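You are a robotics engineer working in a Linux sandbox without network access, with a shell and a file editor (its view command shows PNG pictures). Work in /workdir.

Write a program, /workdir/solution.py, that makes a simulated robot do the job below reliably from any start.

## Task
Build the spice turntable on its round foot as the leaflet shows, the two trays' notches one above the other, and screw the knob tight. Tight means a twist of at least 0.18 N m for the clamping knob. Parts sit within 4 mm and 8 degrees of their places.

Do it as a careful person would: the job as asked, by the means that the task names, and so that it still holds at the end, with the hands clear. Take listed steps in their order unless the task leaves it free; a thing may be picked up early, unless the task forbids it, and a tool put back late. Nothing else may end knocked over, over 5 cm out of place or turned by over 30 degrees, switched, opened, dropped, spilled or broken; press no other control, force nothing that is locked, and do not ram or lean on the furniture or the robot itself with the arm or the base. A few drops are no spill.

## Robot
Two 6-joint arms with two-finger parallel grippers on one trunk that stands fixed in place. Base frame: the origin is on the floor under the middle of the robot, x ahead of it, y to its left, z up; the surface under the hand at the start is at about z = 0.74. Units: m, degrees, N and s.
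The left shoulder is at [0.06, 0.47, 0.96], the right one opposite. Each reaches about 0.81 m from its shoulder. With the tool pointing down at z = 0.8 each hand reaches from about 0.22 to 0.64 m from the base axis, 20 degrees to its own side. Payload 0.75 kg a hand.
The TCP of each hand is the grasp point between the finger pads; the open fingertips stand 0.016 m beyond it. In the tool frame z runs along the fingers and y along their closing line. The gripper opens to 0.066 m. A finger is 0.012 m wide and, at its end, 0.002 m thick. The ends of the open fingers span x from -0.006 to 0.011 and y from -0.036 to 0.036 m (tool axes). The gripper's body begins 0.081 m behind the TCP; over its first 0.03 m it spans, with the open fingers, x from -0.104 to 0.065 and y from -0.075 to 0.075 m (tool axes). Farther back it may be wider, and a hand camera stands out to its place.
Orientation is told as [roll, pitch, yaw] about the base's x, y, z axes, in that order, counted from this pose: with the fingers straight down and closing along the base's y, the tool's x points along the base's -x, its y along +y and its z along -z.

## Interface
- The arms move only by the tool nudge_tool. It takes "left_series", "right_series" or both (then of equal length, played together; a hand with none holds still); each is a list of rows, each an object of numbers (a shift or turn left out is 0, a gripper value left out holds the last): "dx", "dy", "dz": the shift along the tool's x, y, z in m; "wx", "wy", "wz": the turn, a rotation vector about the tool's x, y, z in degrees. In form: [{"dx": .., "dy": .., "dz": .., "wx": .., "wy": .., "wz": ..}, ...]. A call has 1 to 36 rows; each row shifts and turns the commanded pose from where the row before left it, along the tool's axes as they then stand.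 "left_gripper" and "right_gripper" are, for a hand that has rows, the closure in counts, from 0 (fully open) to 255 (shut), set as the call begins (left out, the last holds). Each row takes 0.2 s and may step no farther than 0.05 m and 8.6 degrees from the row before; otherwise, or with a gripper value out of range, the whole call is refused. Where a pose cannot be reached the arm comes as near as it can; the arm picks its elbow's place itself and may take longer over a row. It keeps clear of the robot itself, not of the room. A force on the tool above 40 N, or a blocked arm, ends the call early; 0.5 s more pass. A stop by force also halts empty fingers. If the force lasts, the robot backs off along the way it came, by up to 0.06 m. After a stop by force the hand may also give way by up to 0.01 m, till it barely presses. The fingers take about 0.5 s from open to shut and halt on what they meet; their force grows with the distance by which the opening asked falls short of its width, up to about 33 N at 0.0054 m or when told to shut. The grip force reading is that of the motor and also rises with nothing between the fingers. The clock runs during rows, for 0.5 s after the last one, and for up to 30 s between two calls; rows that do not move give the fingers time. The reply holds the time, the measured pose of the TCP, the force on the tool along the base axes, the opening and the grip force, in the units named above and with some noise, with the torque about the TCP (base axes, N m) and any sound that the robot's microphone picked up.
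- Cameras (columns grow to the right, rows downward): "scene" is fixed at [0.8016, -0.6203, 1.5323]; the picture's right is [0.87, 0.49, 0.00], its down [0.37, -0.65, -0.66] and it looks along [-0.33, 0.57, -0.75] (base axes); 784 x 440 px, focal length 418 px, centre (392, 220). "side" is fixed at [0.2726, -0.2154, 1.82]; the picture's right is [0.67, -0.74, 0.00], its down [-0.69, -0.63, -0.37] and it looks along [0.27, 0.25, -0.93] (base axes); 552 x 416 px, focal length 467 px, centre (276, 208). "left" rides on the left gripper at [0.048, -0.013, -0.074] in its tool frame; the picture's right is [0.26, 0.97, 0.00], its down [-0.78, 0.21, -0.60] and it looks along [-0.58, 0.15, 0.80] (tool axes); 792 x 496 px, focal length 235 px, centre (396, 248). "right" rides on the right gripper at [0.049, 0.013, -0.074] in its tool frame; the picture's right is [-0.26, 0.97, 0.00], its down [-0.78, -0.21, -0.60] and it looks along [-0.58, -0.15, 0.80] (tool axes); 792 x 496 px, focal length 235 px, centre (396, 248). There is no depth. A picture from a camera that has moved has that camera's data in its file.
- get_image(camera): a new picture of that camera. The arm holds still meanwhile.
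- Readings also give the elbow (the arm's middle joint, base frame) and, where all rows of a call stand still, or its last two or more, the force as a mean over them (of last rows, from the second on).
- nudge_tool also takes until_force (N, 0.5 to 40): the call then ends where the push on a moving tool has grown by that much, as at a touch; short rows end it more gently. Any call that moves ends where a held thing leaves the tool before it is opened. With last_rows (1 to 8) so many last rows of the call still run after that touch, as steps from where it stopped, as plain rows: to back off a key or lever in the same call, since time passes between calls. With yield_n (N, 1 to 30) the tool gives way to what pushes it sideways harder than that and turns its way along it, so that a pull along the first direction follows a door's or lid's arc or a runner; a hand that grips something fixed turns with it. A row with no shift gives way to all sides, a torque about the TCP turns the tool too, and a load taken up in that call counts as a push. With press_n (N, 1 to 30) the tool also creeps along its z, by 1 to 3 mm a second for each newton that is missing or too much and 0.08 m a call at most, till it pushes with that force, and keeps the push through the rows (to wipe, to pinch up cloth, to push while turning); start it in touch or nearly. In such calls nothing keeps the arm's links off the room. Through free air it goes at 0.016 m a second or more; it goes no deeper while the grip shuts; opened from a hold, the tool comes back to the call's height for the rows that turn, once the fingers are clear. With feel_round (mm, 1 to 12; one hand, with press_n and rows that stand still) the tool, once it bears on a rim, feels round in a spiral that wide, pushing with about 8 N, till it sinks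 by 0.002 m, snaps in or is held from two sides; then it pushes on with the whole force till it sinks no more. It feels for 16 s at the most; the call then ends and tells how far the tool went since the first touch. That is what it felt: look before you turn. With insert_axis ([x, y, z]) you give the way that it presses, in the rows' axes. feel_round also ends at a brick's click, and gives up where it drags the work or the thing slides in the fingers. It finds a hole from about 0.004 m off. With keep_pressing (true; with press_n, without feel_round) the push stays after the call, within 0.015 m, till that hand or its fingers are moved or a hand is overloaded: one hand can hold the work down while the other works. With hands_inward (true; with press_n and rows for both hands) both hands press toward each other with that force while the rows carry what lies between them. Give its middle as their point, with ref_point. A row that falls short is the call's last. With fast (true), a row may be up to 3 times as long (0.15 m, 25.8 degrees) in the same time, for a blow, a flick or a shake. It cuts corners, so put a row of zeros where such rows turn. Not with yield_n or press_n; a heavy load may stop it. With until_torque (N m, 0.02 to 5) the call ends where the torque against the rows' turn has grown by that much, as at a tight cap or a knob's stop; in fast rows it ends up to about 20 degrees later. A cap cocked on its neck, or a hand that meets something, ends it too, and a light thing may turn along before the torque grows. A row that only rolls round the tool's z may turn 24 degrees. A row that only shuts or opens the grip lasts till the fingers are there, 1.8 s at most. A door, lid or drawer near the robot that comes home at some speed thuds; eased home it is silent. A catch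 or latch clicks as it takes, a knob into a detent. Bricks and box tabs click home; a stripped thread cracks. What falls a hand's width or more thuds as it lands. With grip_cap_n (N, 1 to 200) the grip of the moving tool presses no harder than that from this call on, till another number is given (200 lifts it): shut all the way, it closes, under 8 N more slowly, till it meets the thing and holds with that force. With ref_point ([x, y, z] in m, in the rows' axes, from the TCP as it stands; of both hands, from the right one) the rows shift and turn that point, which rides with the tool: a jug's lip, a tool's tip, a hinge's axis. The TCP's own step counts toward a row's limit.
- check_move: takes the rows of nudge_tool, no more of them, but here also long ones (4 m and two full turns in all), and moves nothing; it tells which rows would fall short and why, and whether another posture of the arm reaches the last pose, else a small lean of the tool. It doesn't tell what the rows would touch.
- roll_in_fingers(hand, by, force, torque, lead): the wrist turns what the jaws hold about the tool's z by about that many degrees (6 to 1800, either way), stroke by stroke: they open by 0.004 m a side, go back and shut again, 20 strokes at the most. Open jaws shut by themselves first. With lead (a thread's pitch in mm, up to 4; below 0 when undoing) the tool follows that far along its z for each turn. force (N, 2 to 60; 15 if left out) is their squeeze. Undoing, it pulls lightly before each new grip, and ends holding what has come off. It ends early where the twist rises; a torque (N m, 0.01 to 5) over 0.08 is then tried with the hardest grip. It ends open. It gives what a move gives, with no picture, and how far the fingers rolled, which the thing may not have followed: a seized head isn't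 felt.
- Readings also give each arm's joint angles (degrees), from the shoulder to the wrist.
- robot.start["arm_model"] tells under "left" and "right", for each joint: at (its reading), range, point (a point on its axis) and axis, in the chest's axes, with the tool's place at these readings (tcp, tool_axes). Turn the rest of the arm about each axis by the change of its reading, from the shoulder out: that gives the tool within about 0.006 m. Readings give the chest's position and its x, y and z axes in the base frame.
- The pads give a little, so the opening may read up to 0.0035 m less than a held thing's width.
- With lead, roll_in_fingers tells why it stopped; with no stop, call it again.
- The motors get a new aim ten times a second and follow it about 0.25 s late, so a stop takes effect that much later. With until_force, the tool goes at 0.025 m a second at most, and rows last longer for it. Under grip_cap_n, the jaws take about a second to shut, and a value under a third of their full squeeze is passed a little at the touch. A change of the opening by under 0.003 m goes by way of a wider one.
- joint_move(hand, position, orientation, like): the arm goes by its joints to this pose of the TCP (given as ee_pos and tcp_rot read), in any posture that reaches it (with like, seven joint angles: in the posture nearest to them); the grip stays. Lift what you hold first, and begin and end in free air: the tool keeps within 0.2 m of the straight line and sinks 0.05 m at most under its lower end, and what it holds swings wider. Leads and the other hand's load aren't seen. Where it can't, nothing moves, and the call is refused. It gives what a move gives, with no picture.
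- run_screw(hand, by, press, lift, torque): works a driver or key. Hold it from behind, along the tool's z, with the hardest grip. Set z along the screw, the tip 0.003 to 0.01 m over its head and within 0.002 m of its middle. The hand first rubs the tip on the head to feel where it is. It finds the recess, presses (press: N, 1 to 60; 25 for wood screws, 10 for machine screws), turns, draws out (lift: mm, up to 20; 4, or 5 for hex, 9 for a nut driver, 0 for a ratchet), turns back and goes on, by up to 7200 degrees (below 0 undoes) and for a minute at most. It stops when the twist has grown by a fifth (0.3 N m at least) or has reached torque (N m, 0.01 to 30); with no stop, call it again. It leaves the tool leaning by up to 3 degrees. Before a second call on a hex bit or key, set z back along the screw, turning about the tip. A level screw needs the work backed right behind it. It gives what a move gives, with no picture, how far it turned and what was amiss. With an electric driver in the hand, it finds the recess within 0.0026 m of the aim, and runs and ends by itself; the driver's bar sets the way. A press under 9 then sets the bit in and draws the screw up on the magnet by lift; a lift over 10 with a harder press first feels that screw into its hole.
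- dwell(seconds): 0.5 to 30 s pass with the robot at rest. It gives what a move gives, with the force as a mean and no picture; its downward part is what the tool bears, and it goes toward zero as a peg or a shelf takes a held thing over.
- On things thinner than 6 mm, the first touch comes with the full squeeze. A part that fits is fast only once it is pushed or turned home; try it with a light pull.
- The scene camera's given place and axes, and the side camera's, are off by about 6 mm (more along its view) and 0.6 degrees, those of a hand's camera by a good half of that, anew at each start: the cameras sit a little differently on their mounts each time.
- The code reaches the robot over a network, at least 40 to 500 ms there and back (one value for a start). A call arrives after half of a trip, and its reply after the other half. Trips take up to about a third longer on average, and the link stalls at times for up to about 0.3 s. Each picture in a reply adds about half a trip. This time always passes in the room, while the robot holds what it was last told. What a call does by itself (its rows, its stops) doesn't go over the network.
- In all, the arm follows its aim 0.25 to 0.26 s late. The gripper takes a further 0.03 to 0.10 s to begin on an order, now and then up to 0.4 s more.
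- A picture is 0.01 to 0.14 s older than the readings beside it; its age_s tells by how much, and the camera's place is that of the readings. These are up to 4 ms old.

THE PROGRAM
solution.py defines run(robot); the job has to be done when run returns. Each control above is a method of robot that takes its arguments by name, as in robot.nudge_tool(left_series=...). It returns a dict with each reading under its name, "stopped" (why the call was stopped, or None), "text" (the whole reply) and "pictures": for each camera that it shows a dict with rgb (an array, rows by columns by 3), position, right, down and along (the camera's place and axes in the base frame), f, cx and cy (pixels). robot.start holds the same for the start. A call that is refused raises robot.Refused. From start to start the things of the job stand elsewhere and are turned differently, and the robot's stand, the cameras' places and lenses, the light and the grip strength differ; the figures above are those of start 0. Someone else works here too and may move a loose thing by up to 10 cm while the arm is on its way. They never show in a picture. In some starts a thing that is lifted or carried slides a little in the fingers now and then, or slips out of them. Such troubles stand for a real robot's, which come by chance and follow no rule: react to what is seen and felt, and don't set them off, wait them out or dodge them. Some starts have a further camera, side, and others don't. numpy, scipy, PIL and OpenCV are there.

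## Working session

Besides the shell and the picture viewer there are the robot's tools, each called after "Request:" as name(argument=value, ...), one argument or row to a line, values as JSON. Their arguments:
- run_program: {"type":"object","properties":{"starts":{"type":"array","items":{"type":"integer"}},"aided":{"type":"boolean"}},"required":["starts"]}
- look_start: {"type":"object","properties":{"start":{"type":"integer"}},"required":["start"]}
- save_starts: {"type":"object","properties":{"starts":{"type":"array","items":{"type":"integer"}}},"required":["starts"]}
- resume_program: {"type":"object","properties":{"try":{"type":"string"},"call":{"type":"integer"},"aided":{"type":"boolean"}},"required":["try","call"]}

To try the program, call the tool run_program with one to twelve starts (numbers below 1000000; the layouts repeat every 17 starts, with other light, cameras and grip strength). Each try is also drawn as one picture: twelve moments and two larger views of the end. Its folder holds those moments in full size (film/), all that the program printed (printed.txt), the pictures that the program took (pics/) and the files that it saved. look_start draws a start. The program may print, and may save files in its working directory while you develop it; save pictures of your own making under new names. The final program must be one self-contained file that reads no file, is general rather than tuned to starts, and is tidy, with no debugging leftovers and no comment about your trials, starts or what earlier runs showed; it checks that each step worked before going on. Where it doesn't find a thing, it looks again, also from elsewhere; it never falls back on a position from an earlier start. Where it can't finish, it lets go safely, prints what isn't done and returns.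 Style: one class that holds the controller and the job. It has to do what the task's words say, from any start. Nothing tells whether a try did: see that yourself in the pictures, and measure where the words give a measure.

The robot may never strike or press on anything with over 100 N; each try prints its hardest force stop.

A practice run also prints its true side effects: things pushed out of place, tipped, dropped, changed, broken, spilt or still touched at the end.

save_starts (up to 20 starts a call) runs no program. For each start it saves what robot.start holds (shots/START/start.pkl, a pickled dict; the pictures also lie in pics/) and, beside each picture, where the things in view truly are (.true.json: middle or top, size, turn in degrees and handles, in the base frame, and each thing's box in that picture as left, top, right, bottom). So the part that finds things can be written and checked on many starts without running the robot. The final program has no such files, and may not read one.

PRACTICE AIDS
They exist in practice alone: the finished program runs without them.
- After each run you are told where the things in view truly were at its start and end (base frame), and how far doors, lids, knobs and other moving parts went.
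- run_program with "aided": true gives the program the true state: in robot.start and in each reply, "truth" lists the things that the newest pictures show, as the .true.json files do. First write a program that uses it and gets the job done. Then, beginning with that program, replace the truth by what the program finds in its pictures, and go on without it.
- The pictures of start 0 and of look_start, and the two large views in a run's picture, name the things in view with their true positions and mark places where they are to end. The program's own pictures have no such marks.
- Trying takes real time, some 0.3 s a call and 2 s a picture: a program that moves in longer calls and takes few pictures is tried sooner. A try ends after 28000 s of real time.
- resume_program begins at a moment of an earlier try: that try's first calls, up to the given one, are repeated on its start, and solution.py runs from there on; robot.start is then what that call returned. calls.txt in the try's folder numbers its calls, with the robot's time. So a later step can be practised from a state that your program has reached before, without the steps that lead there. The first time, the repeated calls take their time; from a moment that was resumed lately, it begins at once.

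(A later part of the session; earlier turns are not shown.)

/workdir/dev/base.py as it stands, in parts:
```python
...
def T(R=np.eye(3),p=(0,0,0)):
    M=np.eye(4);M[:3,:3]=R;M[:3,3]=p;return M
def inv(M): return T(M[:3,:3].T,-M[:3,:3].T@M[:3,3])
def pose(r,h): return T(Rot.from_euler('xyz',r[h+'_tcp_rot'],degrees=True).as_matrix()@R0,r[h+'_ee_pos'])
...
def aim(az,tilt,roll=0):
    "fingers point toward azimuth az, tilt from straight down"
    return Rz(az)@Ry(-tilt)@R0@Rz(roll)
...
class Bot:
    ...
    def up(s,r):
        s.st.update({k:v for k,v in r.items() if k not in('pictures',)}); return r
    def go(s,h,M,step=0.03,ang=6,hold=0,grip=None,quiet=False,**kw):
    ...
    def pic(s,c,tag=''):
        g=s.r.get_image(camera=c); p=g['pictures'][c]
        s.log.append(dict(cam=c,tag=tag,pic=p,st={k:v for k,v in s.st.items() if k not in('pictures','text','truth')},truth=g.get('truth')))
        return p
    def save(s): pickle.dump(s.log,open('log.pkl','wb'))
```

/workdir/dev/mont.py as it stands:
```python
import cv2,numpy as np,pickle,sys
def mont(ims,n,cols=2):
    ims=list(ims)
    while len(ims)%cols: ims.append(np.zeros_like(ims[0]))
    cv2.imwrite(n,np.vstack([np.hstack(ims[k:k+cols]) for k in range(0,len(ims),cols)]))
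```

View /workdir/v/a.png

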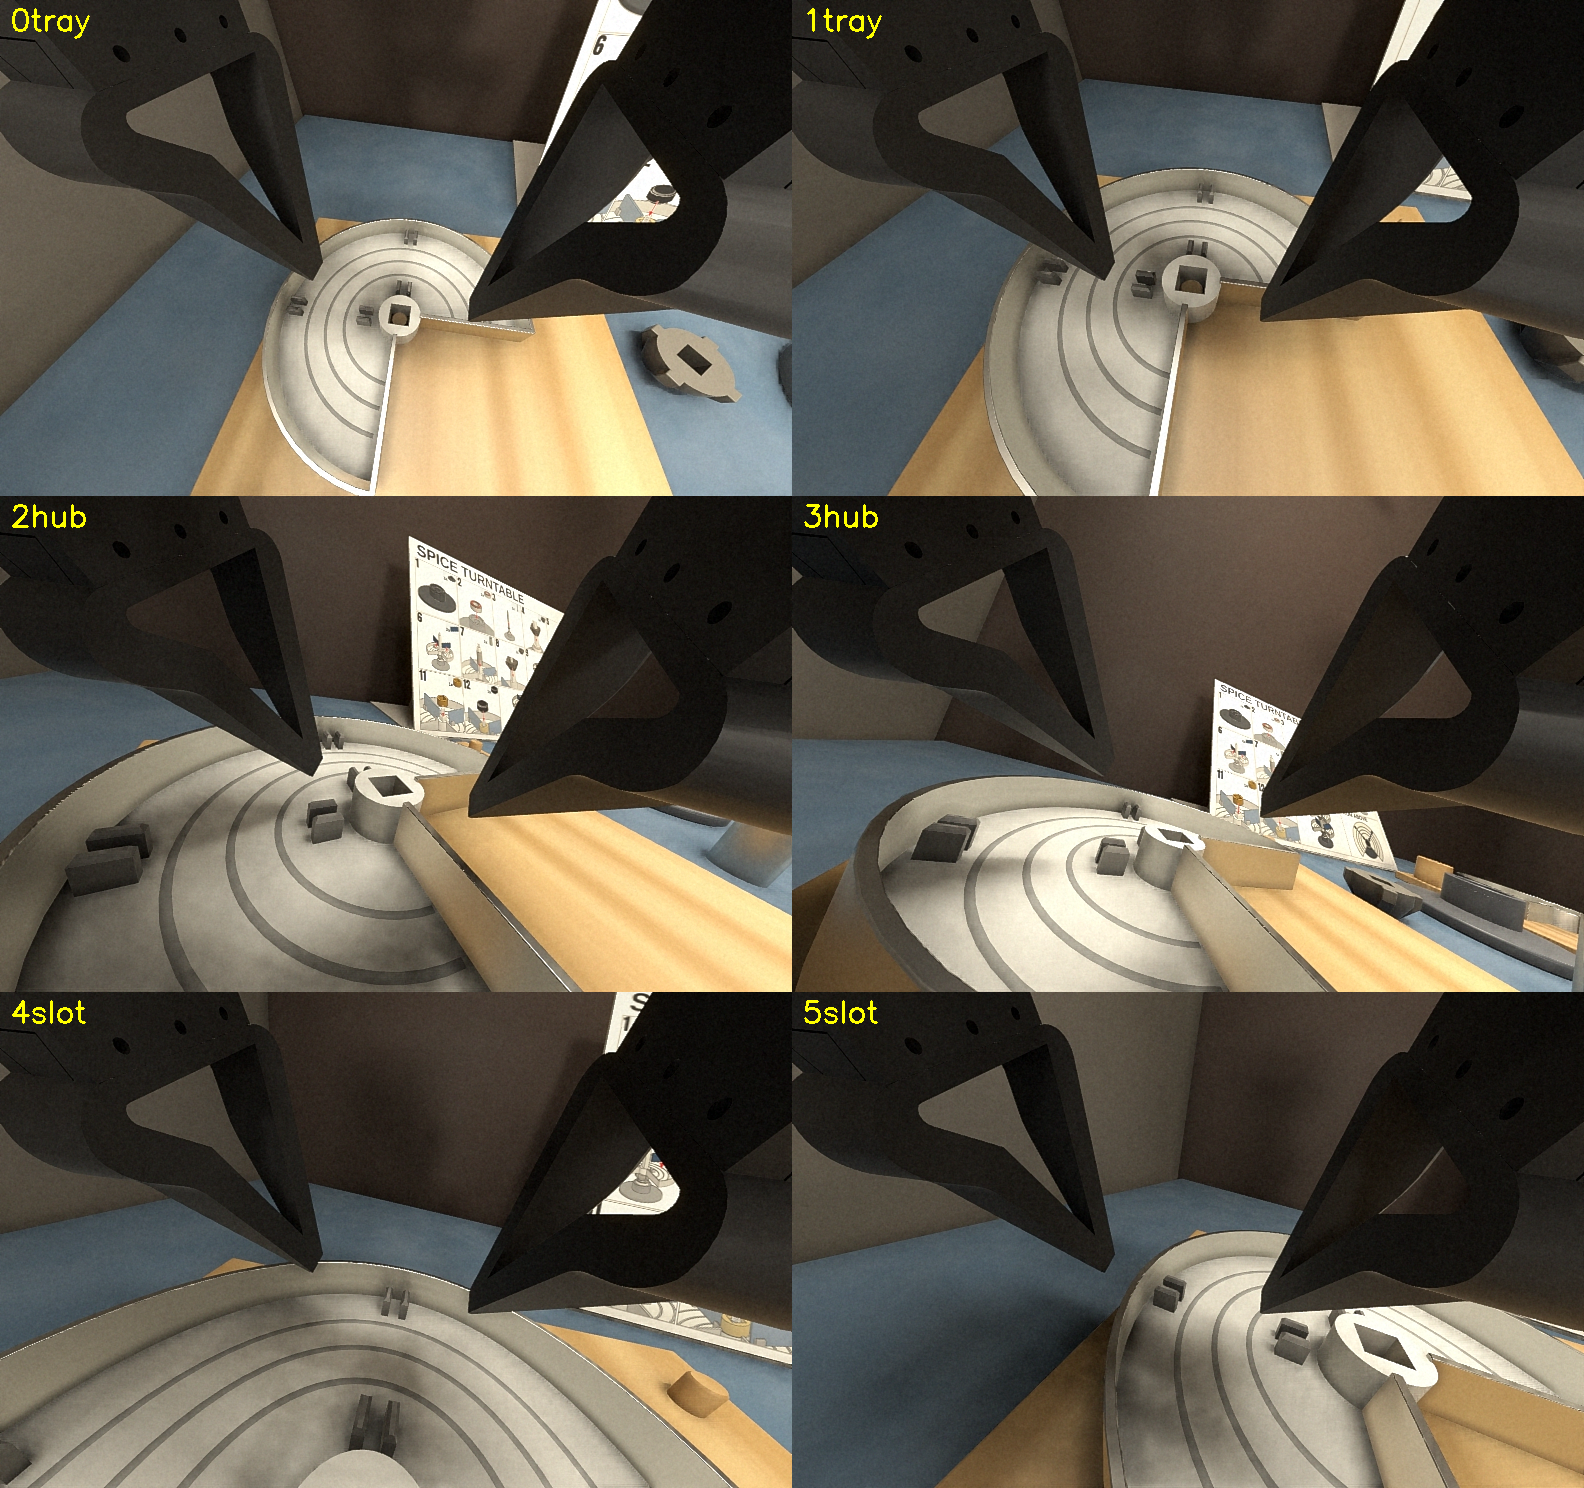

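View /workdir/v/b.png

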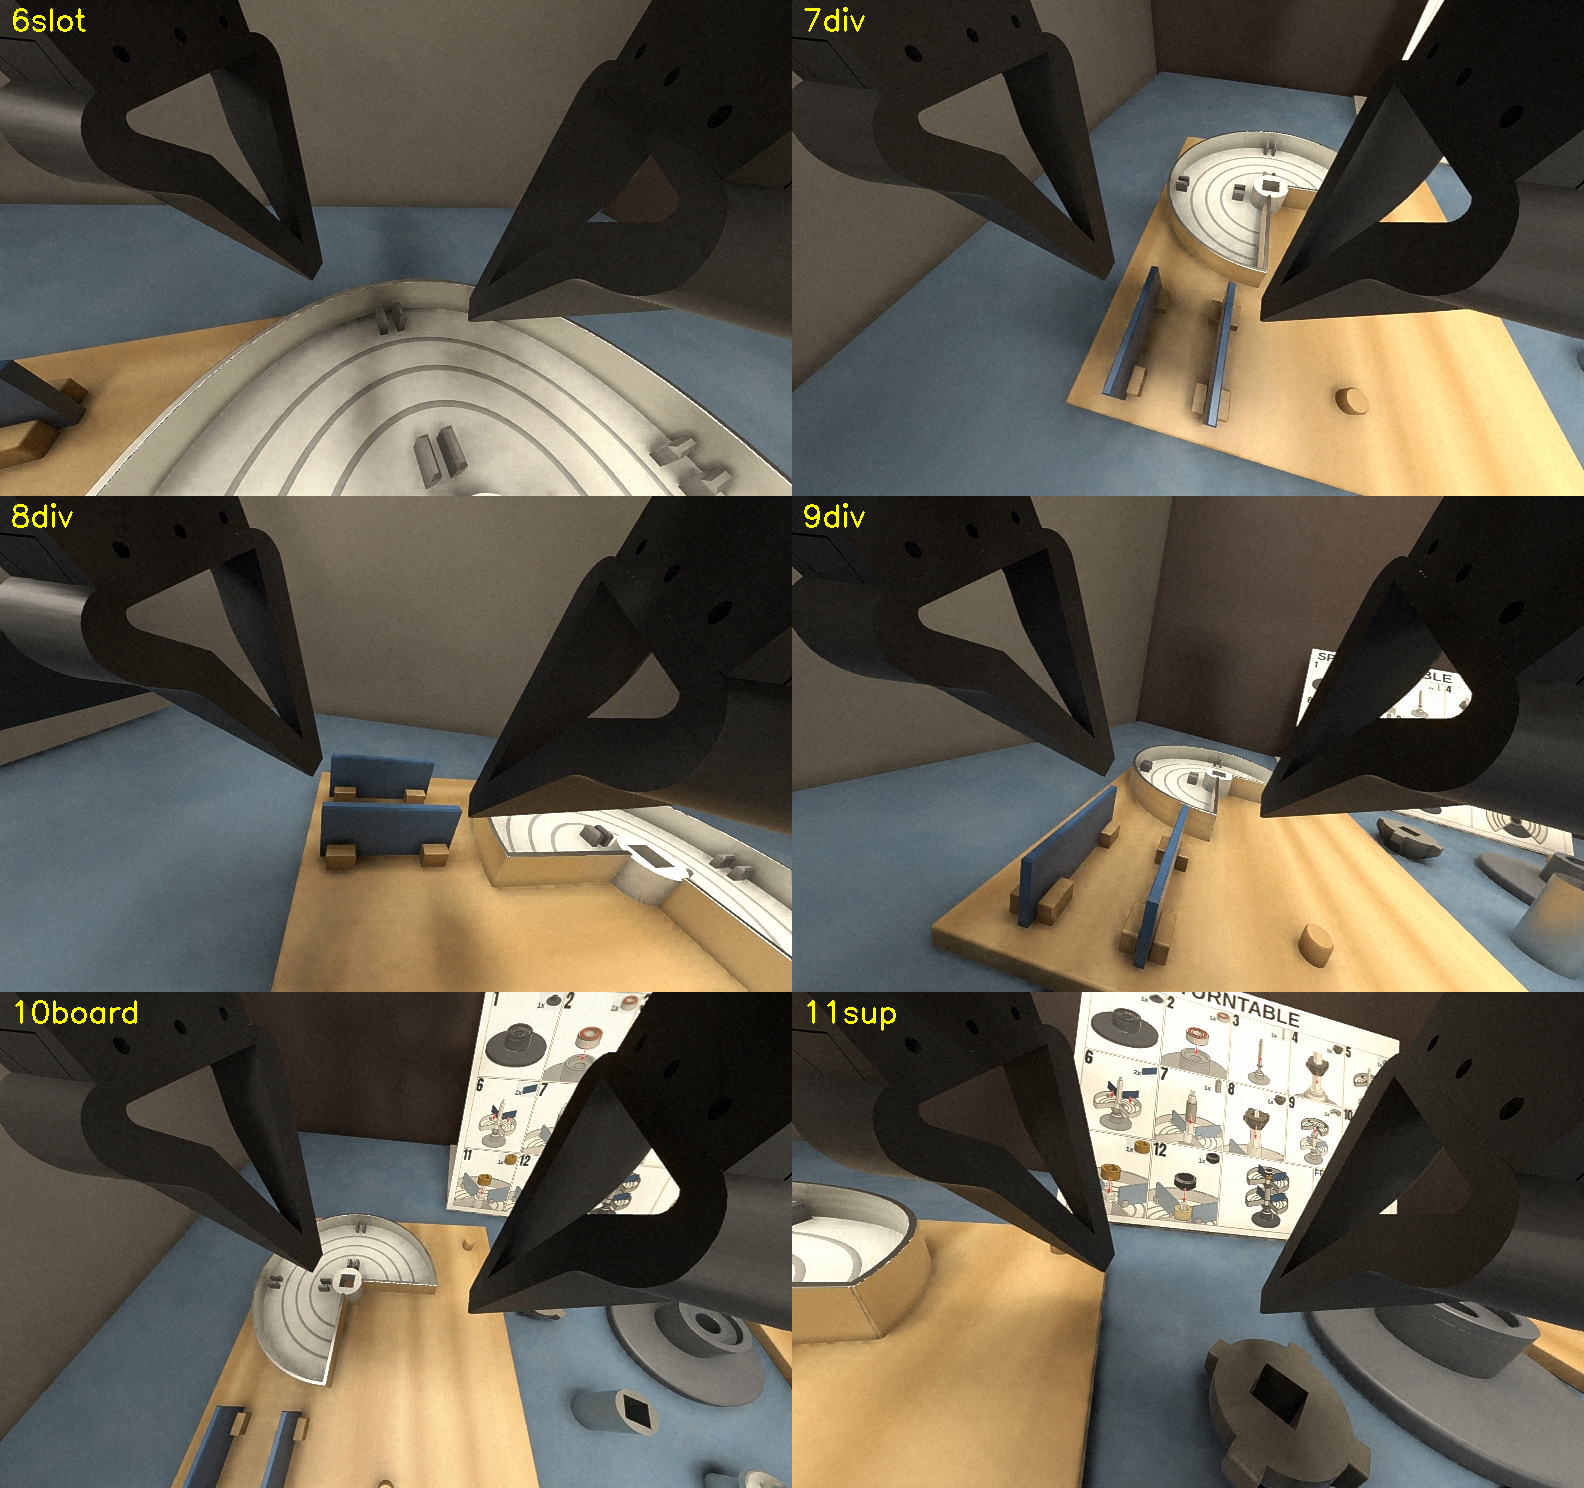

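View /workdir/v/c.png

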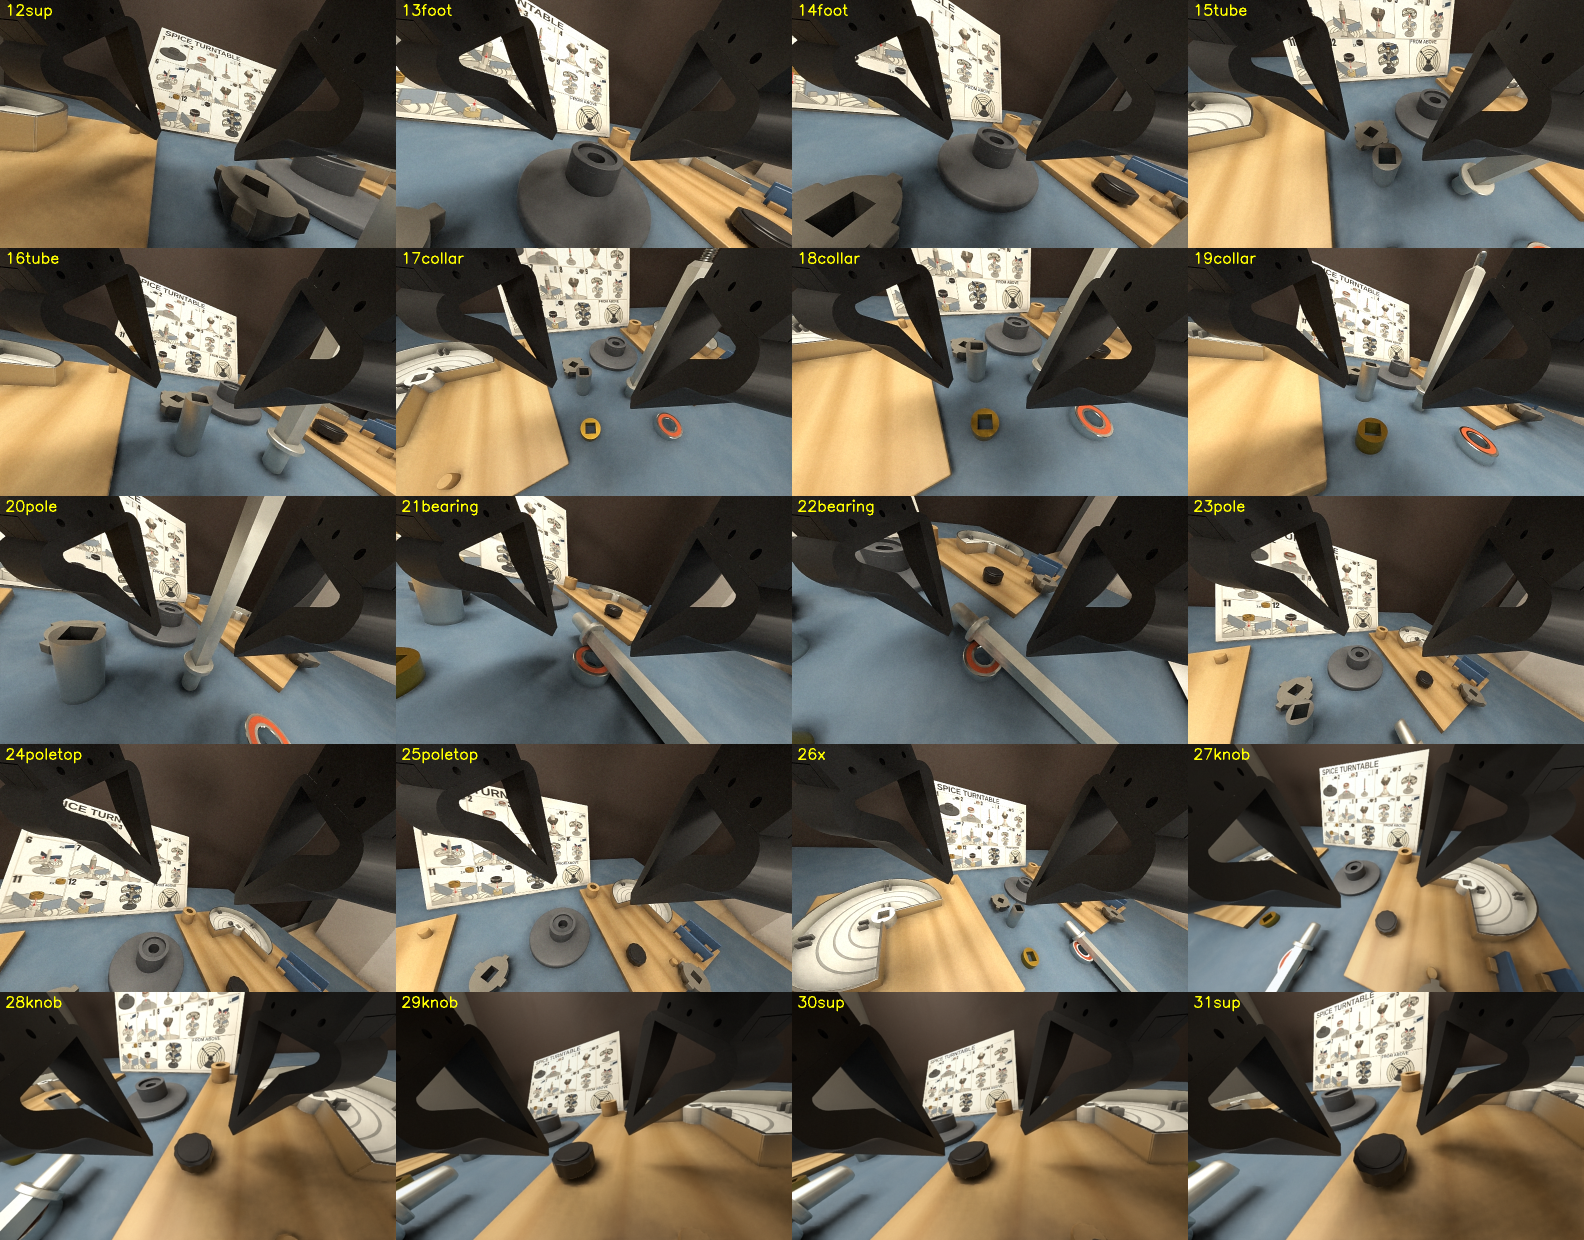

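```bash
cd /workdir; python3 -c "
import sys;sys.path.insert(0,'dev')
from mont import *
L=pickle.load(open('runs/004_start0/log.pkl','rb'))+pickle.load(open('runs/003_start0/log.pkl','rb'))
ims=[l['pic']['rgb'][::-1,::-1,::-1].copy() for l in L]
def c(i,x,y,r):
    m=cv2.warpAffine(ims[i],np.array([[1,0,r-x],[0,1,r-y]])*190./r,(380,380),flags=cv2.INTER_CUBIC)
    return (255*(m/255.)**.7).astype(np.uint8)
mont([c(12,520,400,105),c(13,390,340,75),c(19,575,60,60),c(48,575,375,45),c(20,395,335,60),c(20,160,330,95),c(22,385,290,75),c(19,365,375,50),c(29,355,335,60),c(31,390,335,70),c(4,378,430,45),c(6,440,455,45)],'v/a.png',4)"
```

```text
(no output)
```

View /workdir/v/a.png

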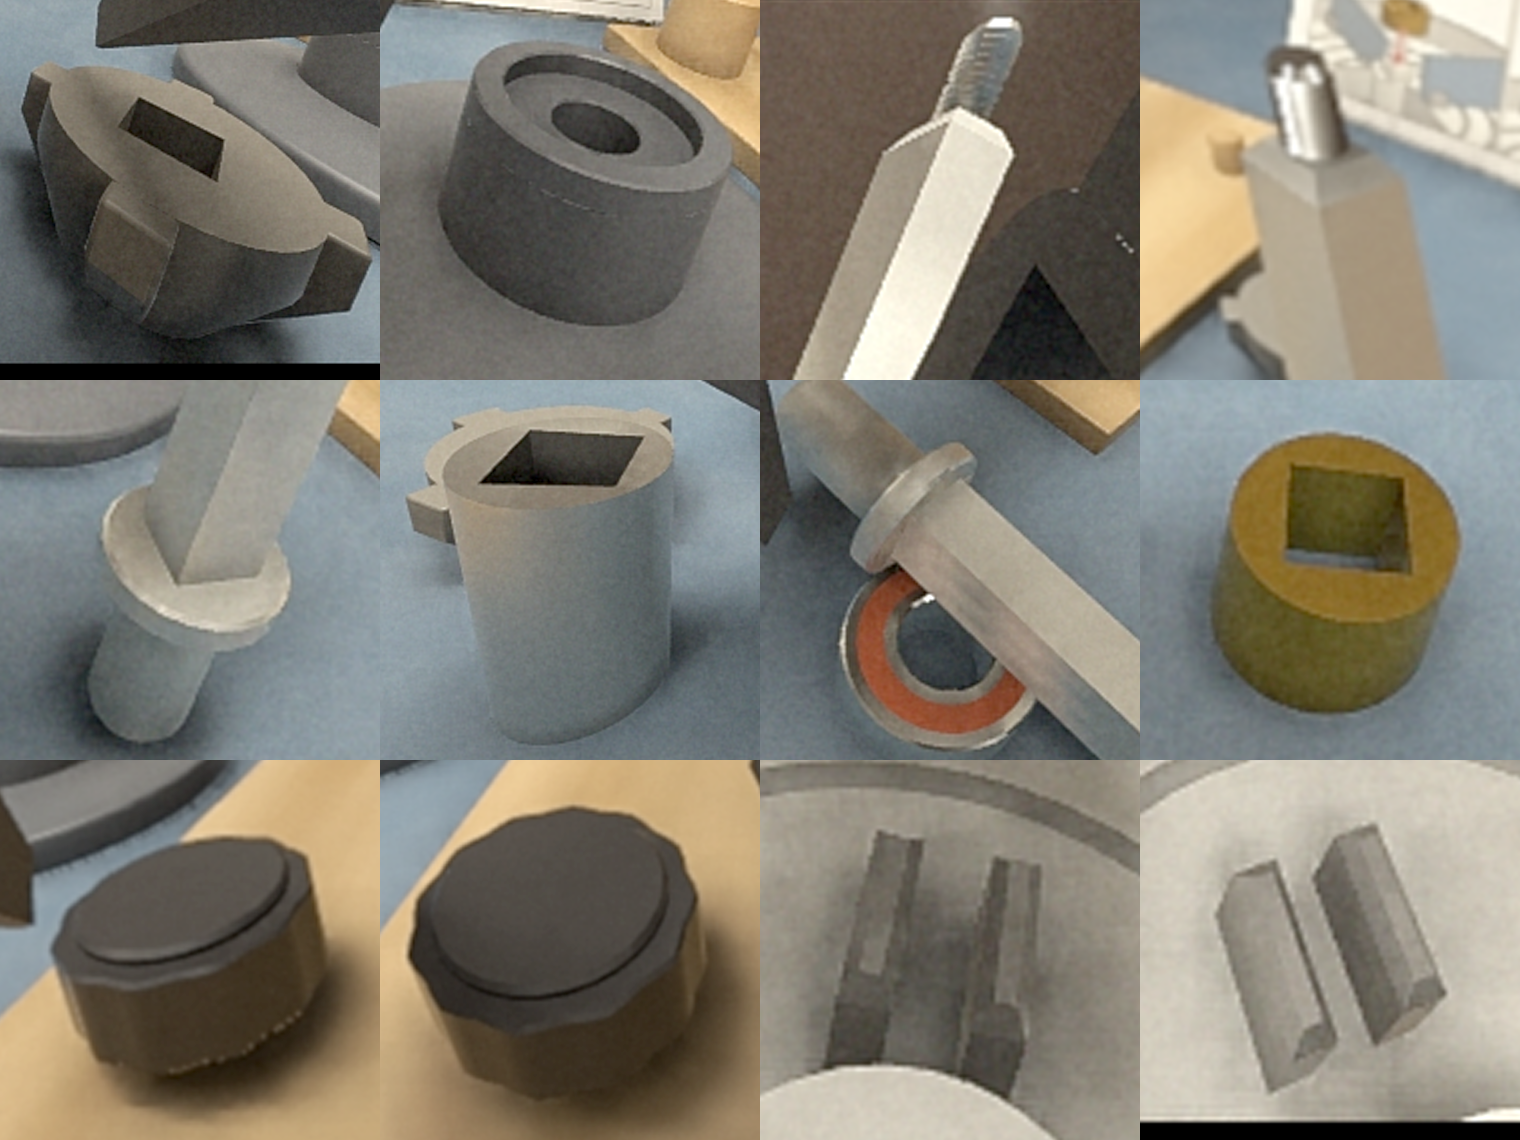

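```bash
cd /workdir; python3 -c "
import sys;sys.path.insert(0,'dev')
from mont import *
out=[]
for h in ['left','right']:
    acc=0
    for s in range(20):
        im=cv2.imread(f'shots/{s}/pics/000_{h}.png').astype(np.float32)
        g=np.log(cv2.GaussianBlur(im,(0,0),.8).mean(2)+10)
        acc=acc+np.minimum(np.hypot(cv2.Sobel(g,-1,1,0),cv2.Sobel(g,-1,0,1)),1)
    out.append(cv2.cvtColor(np.clip(acc*25,0,255).astype(np.uint8),8))
for s in (1,2):
  for h in ['left','right']: out.append((255*(cv2.imread(f'shots/{s}/pics/000_{h}.png')/255)**.6).astype(np.uint8))
mont(out,'v/a.png',2)"
cat > solution.py <<'E'
import sys;sys.path.insert(0,'/workdir/dev')
from base import *
def run(robot):
    b=Bot(robot)
    b.go('left',T(aim(-20,0),(0.42,0.33,0.95)));b.go('right',T(aim(20,0),(0.42,-0.33,0.95)))
    for g in [0,40,80,120,160,200,230,255,0]:
        r=b.up(robot.nudge_tool(left_series=[{}]*3,right_series=[{}]*3,left_gripper=g,right_gripper=g)); print(g,r['left_width'],r['right_width'],r['left_finger_force'],r['t'])
        b.pic('left',g);b.pic('right',g)
    b.save()
E
```

```text
(no output)
```

View /workdir/v/a.png

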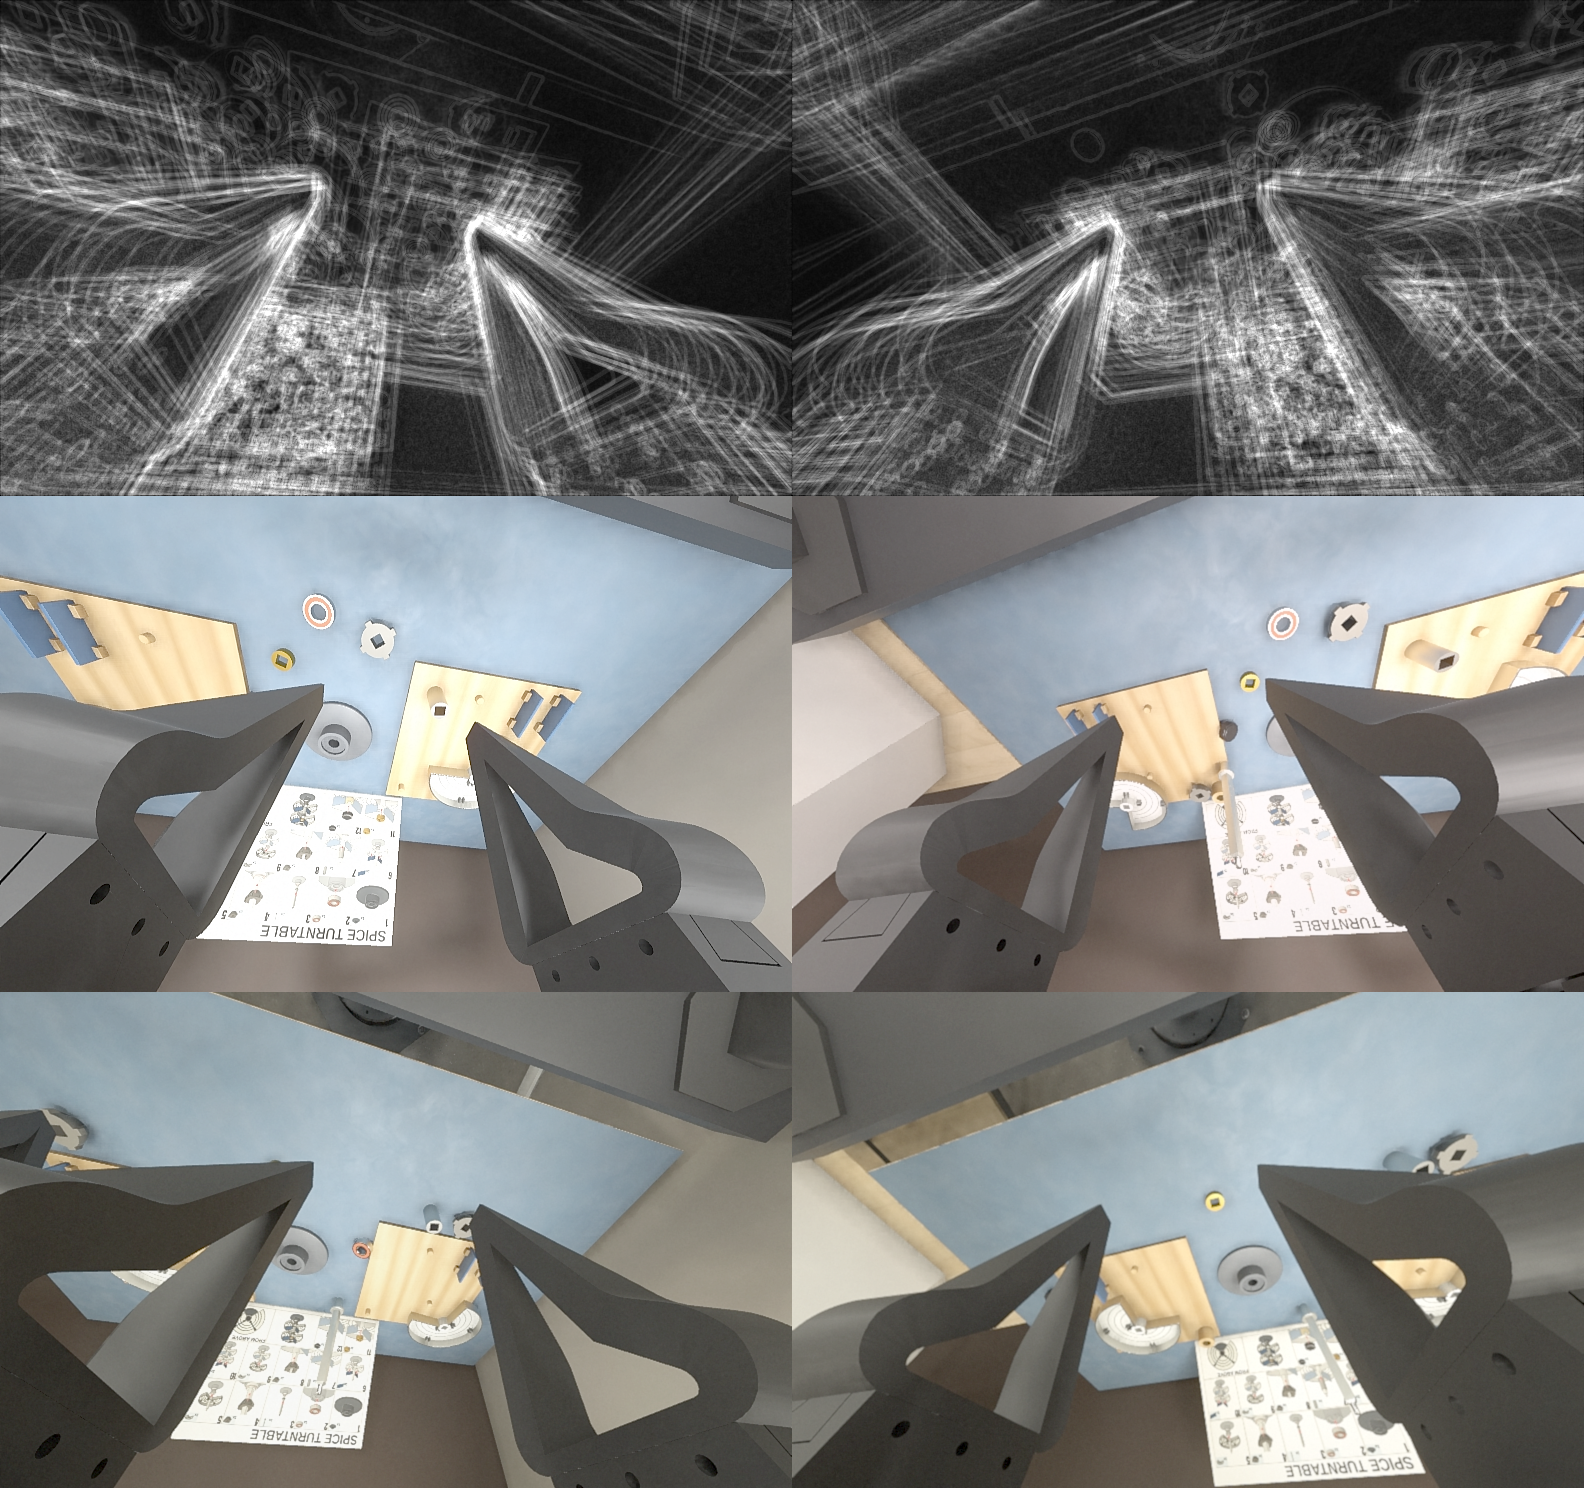

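Request:
run_program(
  starts=[0,2,11],
  aided=true,
)

```text
start 0: the program ran to its end; ended at 25 s after 29 calls; force stops 0; side effects: none; picture: runs/005_start0/film.png
truly, at the start (base frame, m): turntable foot middle [0.634, 0.018, 0.763], turned 6.0 degrees; ball bearing middle [0.418, 0.02, 0.748], turned 94.0 degrees; turntable pole middle [0.501, 0.046, 0.855], turned 167.0 degrees; tray support middle [0.645, 0.173, 0.753], turned -138.0 degrees; tray divider middle [0.453, 0.408, 0.771], turned 6.0 degrees; tray divider middle [0.447, 0.463, 0.771], turned 6.0 degrees; turntable tray middle [0.62, 0.4, 0.765], turned -84.0 degrees; spacer tube middle [0.539, 0.139, 0.77], turned -105.0 degrees; tray support middle [0.437, -0.204, 0.765], turned -176.0 degrees; tray divider middle [0.48, -0.285, 0.771], turned 0.0 degrees; tray divider middle [0.48, -0.34, 0.771], turned 0.0 degrees; turntable tray middle [0.645, -0.26, 0.765], turned -180.0 degrees; top collar middle [0.457, 0.152, 0.748], turned -17.0 degrees; clamping knob middle [0.52, -0.117, 0.764], turned -94.0 degrees; parts board middle [0.574, 0.36, 0.754], turned -84.0 degrees; parts board middle [0.595, -0.225, 0.764], turned -90.0 degrees
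truly, at the end (base frame, m): turntable foot middle [0.634, 0.018, 0.763], turned 6.0 degrees; ball bearing middle [0.418, 0.02, 0.748], turned 94.0 degrees; turntable pole middle [0.501, 0.046, 0.855], turned 167.0 degrees; tray support middle [0.645, 0.173, 0.753], turned -138.0 degrees; tray divider middle [0.453, 0.408, 0.771], turned 6.0 degrees; tray divider middle [0.447, 0.463, 0.771], turned 6.0 degrees; turntable tray middle [0.62, 0.4, 0.765], turned -84.0 degrees; spacer tube middle [0.539, 0.139, 0.77], turned -105.0 degrees; tray support middle [0.437, -0.204, 0.765], turned -176.0 degrees; tray divider middle [0.48, -0.285, 0.771], turned 0.0 degrees; tray divider middle [0.48, -0.34, 0.771], turned 0.0 degrees; turntable tray middle [0.645, -0.26, 0.765], turned -180.0 degrees; top collar middle [0.457, 0.152, 0.748], turned -17.0 degrees; clamping knob middle [0.52, -0.117, 0.764], turned -94.0 degrees; parts board middle [0.574, 0.36, 0.754], turned -84.0 degrees; parts board middle [0.595, -0.225, 0.764], turned -90.0 degrees
1.6 left [0.42 0.33 0.95] err [ 1.2 -0.3 -4.1] [0.39 0.5  0.8 ] dq [ 0.   0.9 -0.3 -0.1  0.1  0.8] F [2.8, -1.3, 0.3] w 0.0659 None []
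3.9 right [ 0.42 -0.33  0.95] err [-0.5  3.9 -1.3] [ 0.47  0.17 -0.2 ] dq [ 0.2  0.3 -0.1  0.6 -0.1  0.2] F [1.8, 1.6, 0.6] w 0.0659 None []
0 0.0659 0.0659 0.0 5.3
40 0.0561 0.0561 0.0 7.9
80 0.0449 0.0449 0.1 10.1
120 0.0351 0.0351 0.1 12.4
160 0.025 0.025 0.1 14.8
200 0.0141 0.0141 0.0 17.2
230 0.0061 0.0061 0.2 19.5
255 0.0 0.0 25.5 21.6
0 0.0657 0.0659 0.0 24.1

start 2: the program ran to its end; ended at 28 s after 29 calls; force stops 0; side effects: none; picture: runs/005_start2/film.png
truly, at the start (base frame, m): turntable foot middle [0.607, -0.018, 0.763], turned 167.0 degrees; ball bearing middle [0.554, 0.124, 0.754], turned -115.0 degrees; turntable pole middle [0.759, 0.095, 0.855], turned 110.0 degrees; tray support middle [0.44, 0.315, 0.753], turned -106.0 degrees; tray divider middle [0.53, 0.355, 0.771], turned 0.0 degrees; tray divider middle [0.53, 0.41, 0.771], turned 0.0 degrees; turntable tray middle [0.767, 0.399, 0.765], turned -101.0 degrees; spacer tube middle [0.433, 0.24, 0.77], turned 102.0 degrees; tray support middle [0.429, -0.361, 0.753], turned -171.0 degrees; tray divider middle [0.53, -0.335, 0.771], turned 0.0 degrees; tray divider middle [0.53, -0.39, 0.771], turned 0.0 degrees; turntable tray middle [0.695, -0.31, 0.765], turned 180.0 degrees; top collar middle [0.42, -0.054, 0.748], turned -91.0 degrees; clamping knob middle [0.551, -0.463, 0.752], turned 161.0 degrees
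truly, at the end (base frame, m): turntable foot middle [0.607, -0.018, 0.763], turned 167.0 degrees; ball bearing middle [0.554, 0.124, 0.754], turned -115.0 degrees; turntable pole middle [0.759, 0.095, 0.855], turned 110.0 degrees; tray support middle [0.44, 0.315, 0.753], turned -106.0 degrees; tray divider middle [0.53, 0.355, 0.771], turned 0.0 degrees; tray divider middle [0.53, 0.41, 0.771], turned 0.0 degrees; turntable tray middle [0.767, 0.399, 0.765], turned -101.0 degrees; spacer tube middle [0.433, 0.24, 0.77], turned 102.0 degrees; tray support middle [0.429, -0.361, 0.753], turned -171.0 degrees; tray divider middle [0.53, -0.335, 0.771], turned 0.0 degrees; tray divider middle [0.53, -0.39, 0.771], turned 0.0 degrees; turntable tray middle [0.695, -0.31, 0.765], turned 180.0 degrees; top collar middle [0.42, -0.054, 0.748], turned -91.0 degrees; clamping knob middle [0.551, -0.463, 0.752], turned 161.0 degrees; parts board middle [0.645, 0.295, 0.754], turned -90.0 degrees; parts board middle [0.645, -0.275, 0.764], turned -90.0 degrees
2.7 left [0.42 0.33 0.95] err [-0.3 -3.   3. ] [-0.57 -0.11  0.3 ] dq [ 0.2 -0.2 -0.3  0.5  0.2  0.2] F [0.9, -0.7, 0.8] w 0.066 None []
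5.7 right [ 0.42 -0.33  0.95] err [0.5 2.7 4. ] [ 1.02 -0.17 -0.4 ] dq [-0.1 -0.3 -0.4  1.   0.2 -0.2] F [0.1, 0.6, 1.1] w 0.066 None []
0 0.066 0.066 0.1 7.1
40 0.0561 0.0561 0.1 9.4
80 0.045 0.045 0.1 11.9
120 0.0351 0.0351 0.1 14.4
160 0.0249 0.0249 0.0 16.8
200 0.0141 0.0141 0.0 19.3
230 0.006 0.006 0.0 22.0
255 0.0 0.0 25.6 24.3
0 0.066 0.066 0.1 26.9

start 11: the program ran to its end; ended at 19 s after 29 calls; force stops 0; side effects: none; picture: runs/005_start11/film.png
truly, at the start (base frame, m): turntable foot middle [0.579, 0.031, 0.763], turned -90.0 degrees; ball bearing middle [0.432, 0.093, 0.748], turned -33.0 degrees; turntable pole middle [0.731, 0.156, 0.855], turned 80.0 degrees; tray support middle [0.462, 0.286, 0.765], turned -10.0 degrees; tray divider middle [0.48, 0.405, 0.771], turned 0.0 degrees; tray divider middle [0.48, 0.46, 0.771], turned 0.0 degrees; turntable tray middle [0.709, 0.427, 0.765], turned -73.0 degrees; spacer tube middle [0.567, 0.157, 0.754], turned 0.0 degrees; tray support middle [0.536, -0.1, 0.765], turned 123.0 degrees; tray divider middle [0.48, -0.285, 0.771], turned 0.0 degrees; tray divider middle [0.48, -0.34, 0.771], turned 0.0 degrees; turntable tray middle [0.718, -0.28, 0.765], turned -178.0 degrees; top collar middle [0.403, -0.165, 0.748], turned -157.0 degrees; clamping knob middle [0.373, -0.107, 0.752], turned -177.0 degrees; parts board middle [0.595, 0.345, 0.754], turned -90.0 degrees
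truly, at the end (base frame, m): turntable foot middle [0.579, 0.031, 0.763], turned -90.0 degrees; ball bearing middle [0.432, 0.093, 0.748], turned -33.0 degrees; turntable pole middle [0.731, 0.156, 0.855], turned 80.0 degrees; tray support middle [0.462, 0.286, 0.765], turned -10.0 degrees; tray divider middle [0.48, 0.405, 0.771], turned 0.0 degrees; tray divider middle [0.48, 0.46, 0.771], turned 0.0 degrees; turntable tray middle [0.709, 0.427, 0.765], turned -73.0 degrees; spacer tube middle [0.567, 0.157, 0.754], turned 0.0 degrees; tray support middle [0.536, -0.1, 0.765], turned 123.0 degrees; tray divider middle [0.48, -0.285, 0.771], turned 0.0 degrees; tray divider middle [0.48, -0.34, 0.771], turned 0.0 degrees; turntable tray middle [0.718, -0.28, 0.765], turned -178.0 degrees; top collar middle [0.403, -0.165, 0.748], turned -157.0 degrees; clamping knob middle [0.373, -0.107, 0.752], turned -177.0 degrees; parts board middle [0.595, 0.345, 0.754], turned -90.0 degrees; parts board middle [0.595, -0.225, 0.764], turned -90.0 degrees
1.6 left [0.42 0.33 0.95] err [-0.4 -3.7  3.7] [-0.26 -0.44 -0.  ] dq [ 0.4 -0.3 -0.3  0.1  0.2  0.4] F [-0.1, -0.4, 0.5] w 0.066 None []
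4.4 right [ 0.42 -0.33  0.95] err [2.7 2.1 4.8] [ 0.83 -0.23 -0.3 ] dq [-0.2 -0.1 -0.9  0.7  0.4 -0.2] F [-0.5, 0.0, 1.7] w 0.066 None []
0 0.066 0.066 0.0 5.6
40 0.0561 0.0561 0.0 7.3
80 0.0449 0.0449 0.0 8.9
120 0.035 0.035 0.1 10.4
160 0.0251 0.0251 0.1 12.1
200 0.0139 0.0139 0.2 13.8
230 0.0059 0.0059 0.1 15.4
255 0.0 0.0 15.9 17.1
0 0.066 0.0657 0.0 18.9
```

```bash
cd /workdir; cat > /tmp/a.py <<'E'
import sys;sys.path.insert(0,'dev')
from mont import *
from base import *
L=pickle.load(open('runs/005_start2/log.pkl','rb'))
out=[]
def rect(l,side):
    p=l['pic'];h=l['cam'];w=l['st'][h+'_width']
    C=inv(pose(l['st'],h))@T(np.c_[p['right'],p['down'],p['along']],p['position'])
    X,Z=np.meshgrid(np.arange(-39,39,.1),np.arange(-75,25,.1))
    P=np.stack([X/1000,X*0+side*w/2,Z/1000],-1); Q=(P-C[:3,3])@C[:3,:3]
    u=(Q[...,:2]/Q[...,2:]*p['f']+[395.5,247.5]).astype(np.float32)
    m=cv2.remap(p['rgb'][...,::-1],u[...,0],u[...,1],cv2.INTER_CUBIC); m=(255*np.clip(m/160,0,1)**.6).astype(np.uint8)
    m[50::100,::4]=255;m[::4,90::100]=255
    return m
a=np.hstack([rect(L[0],1),rect(L[1],-1)])
b=np.hstack([cv2.resize((255*(L[i]['pic']['rgb'][...,::-1]/255)**.6).astype(np.uint8),(520,326)) for i in (4,10,14)])
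cv2.imwrite('v/a.png',np.vstack([a,b]))
E
python3 /tmp/a.py
```

```text
(no output)
```

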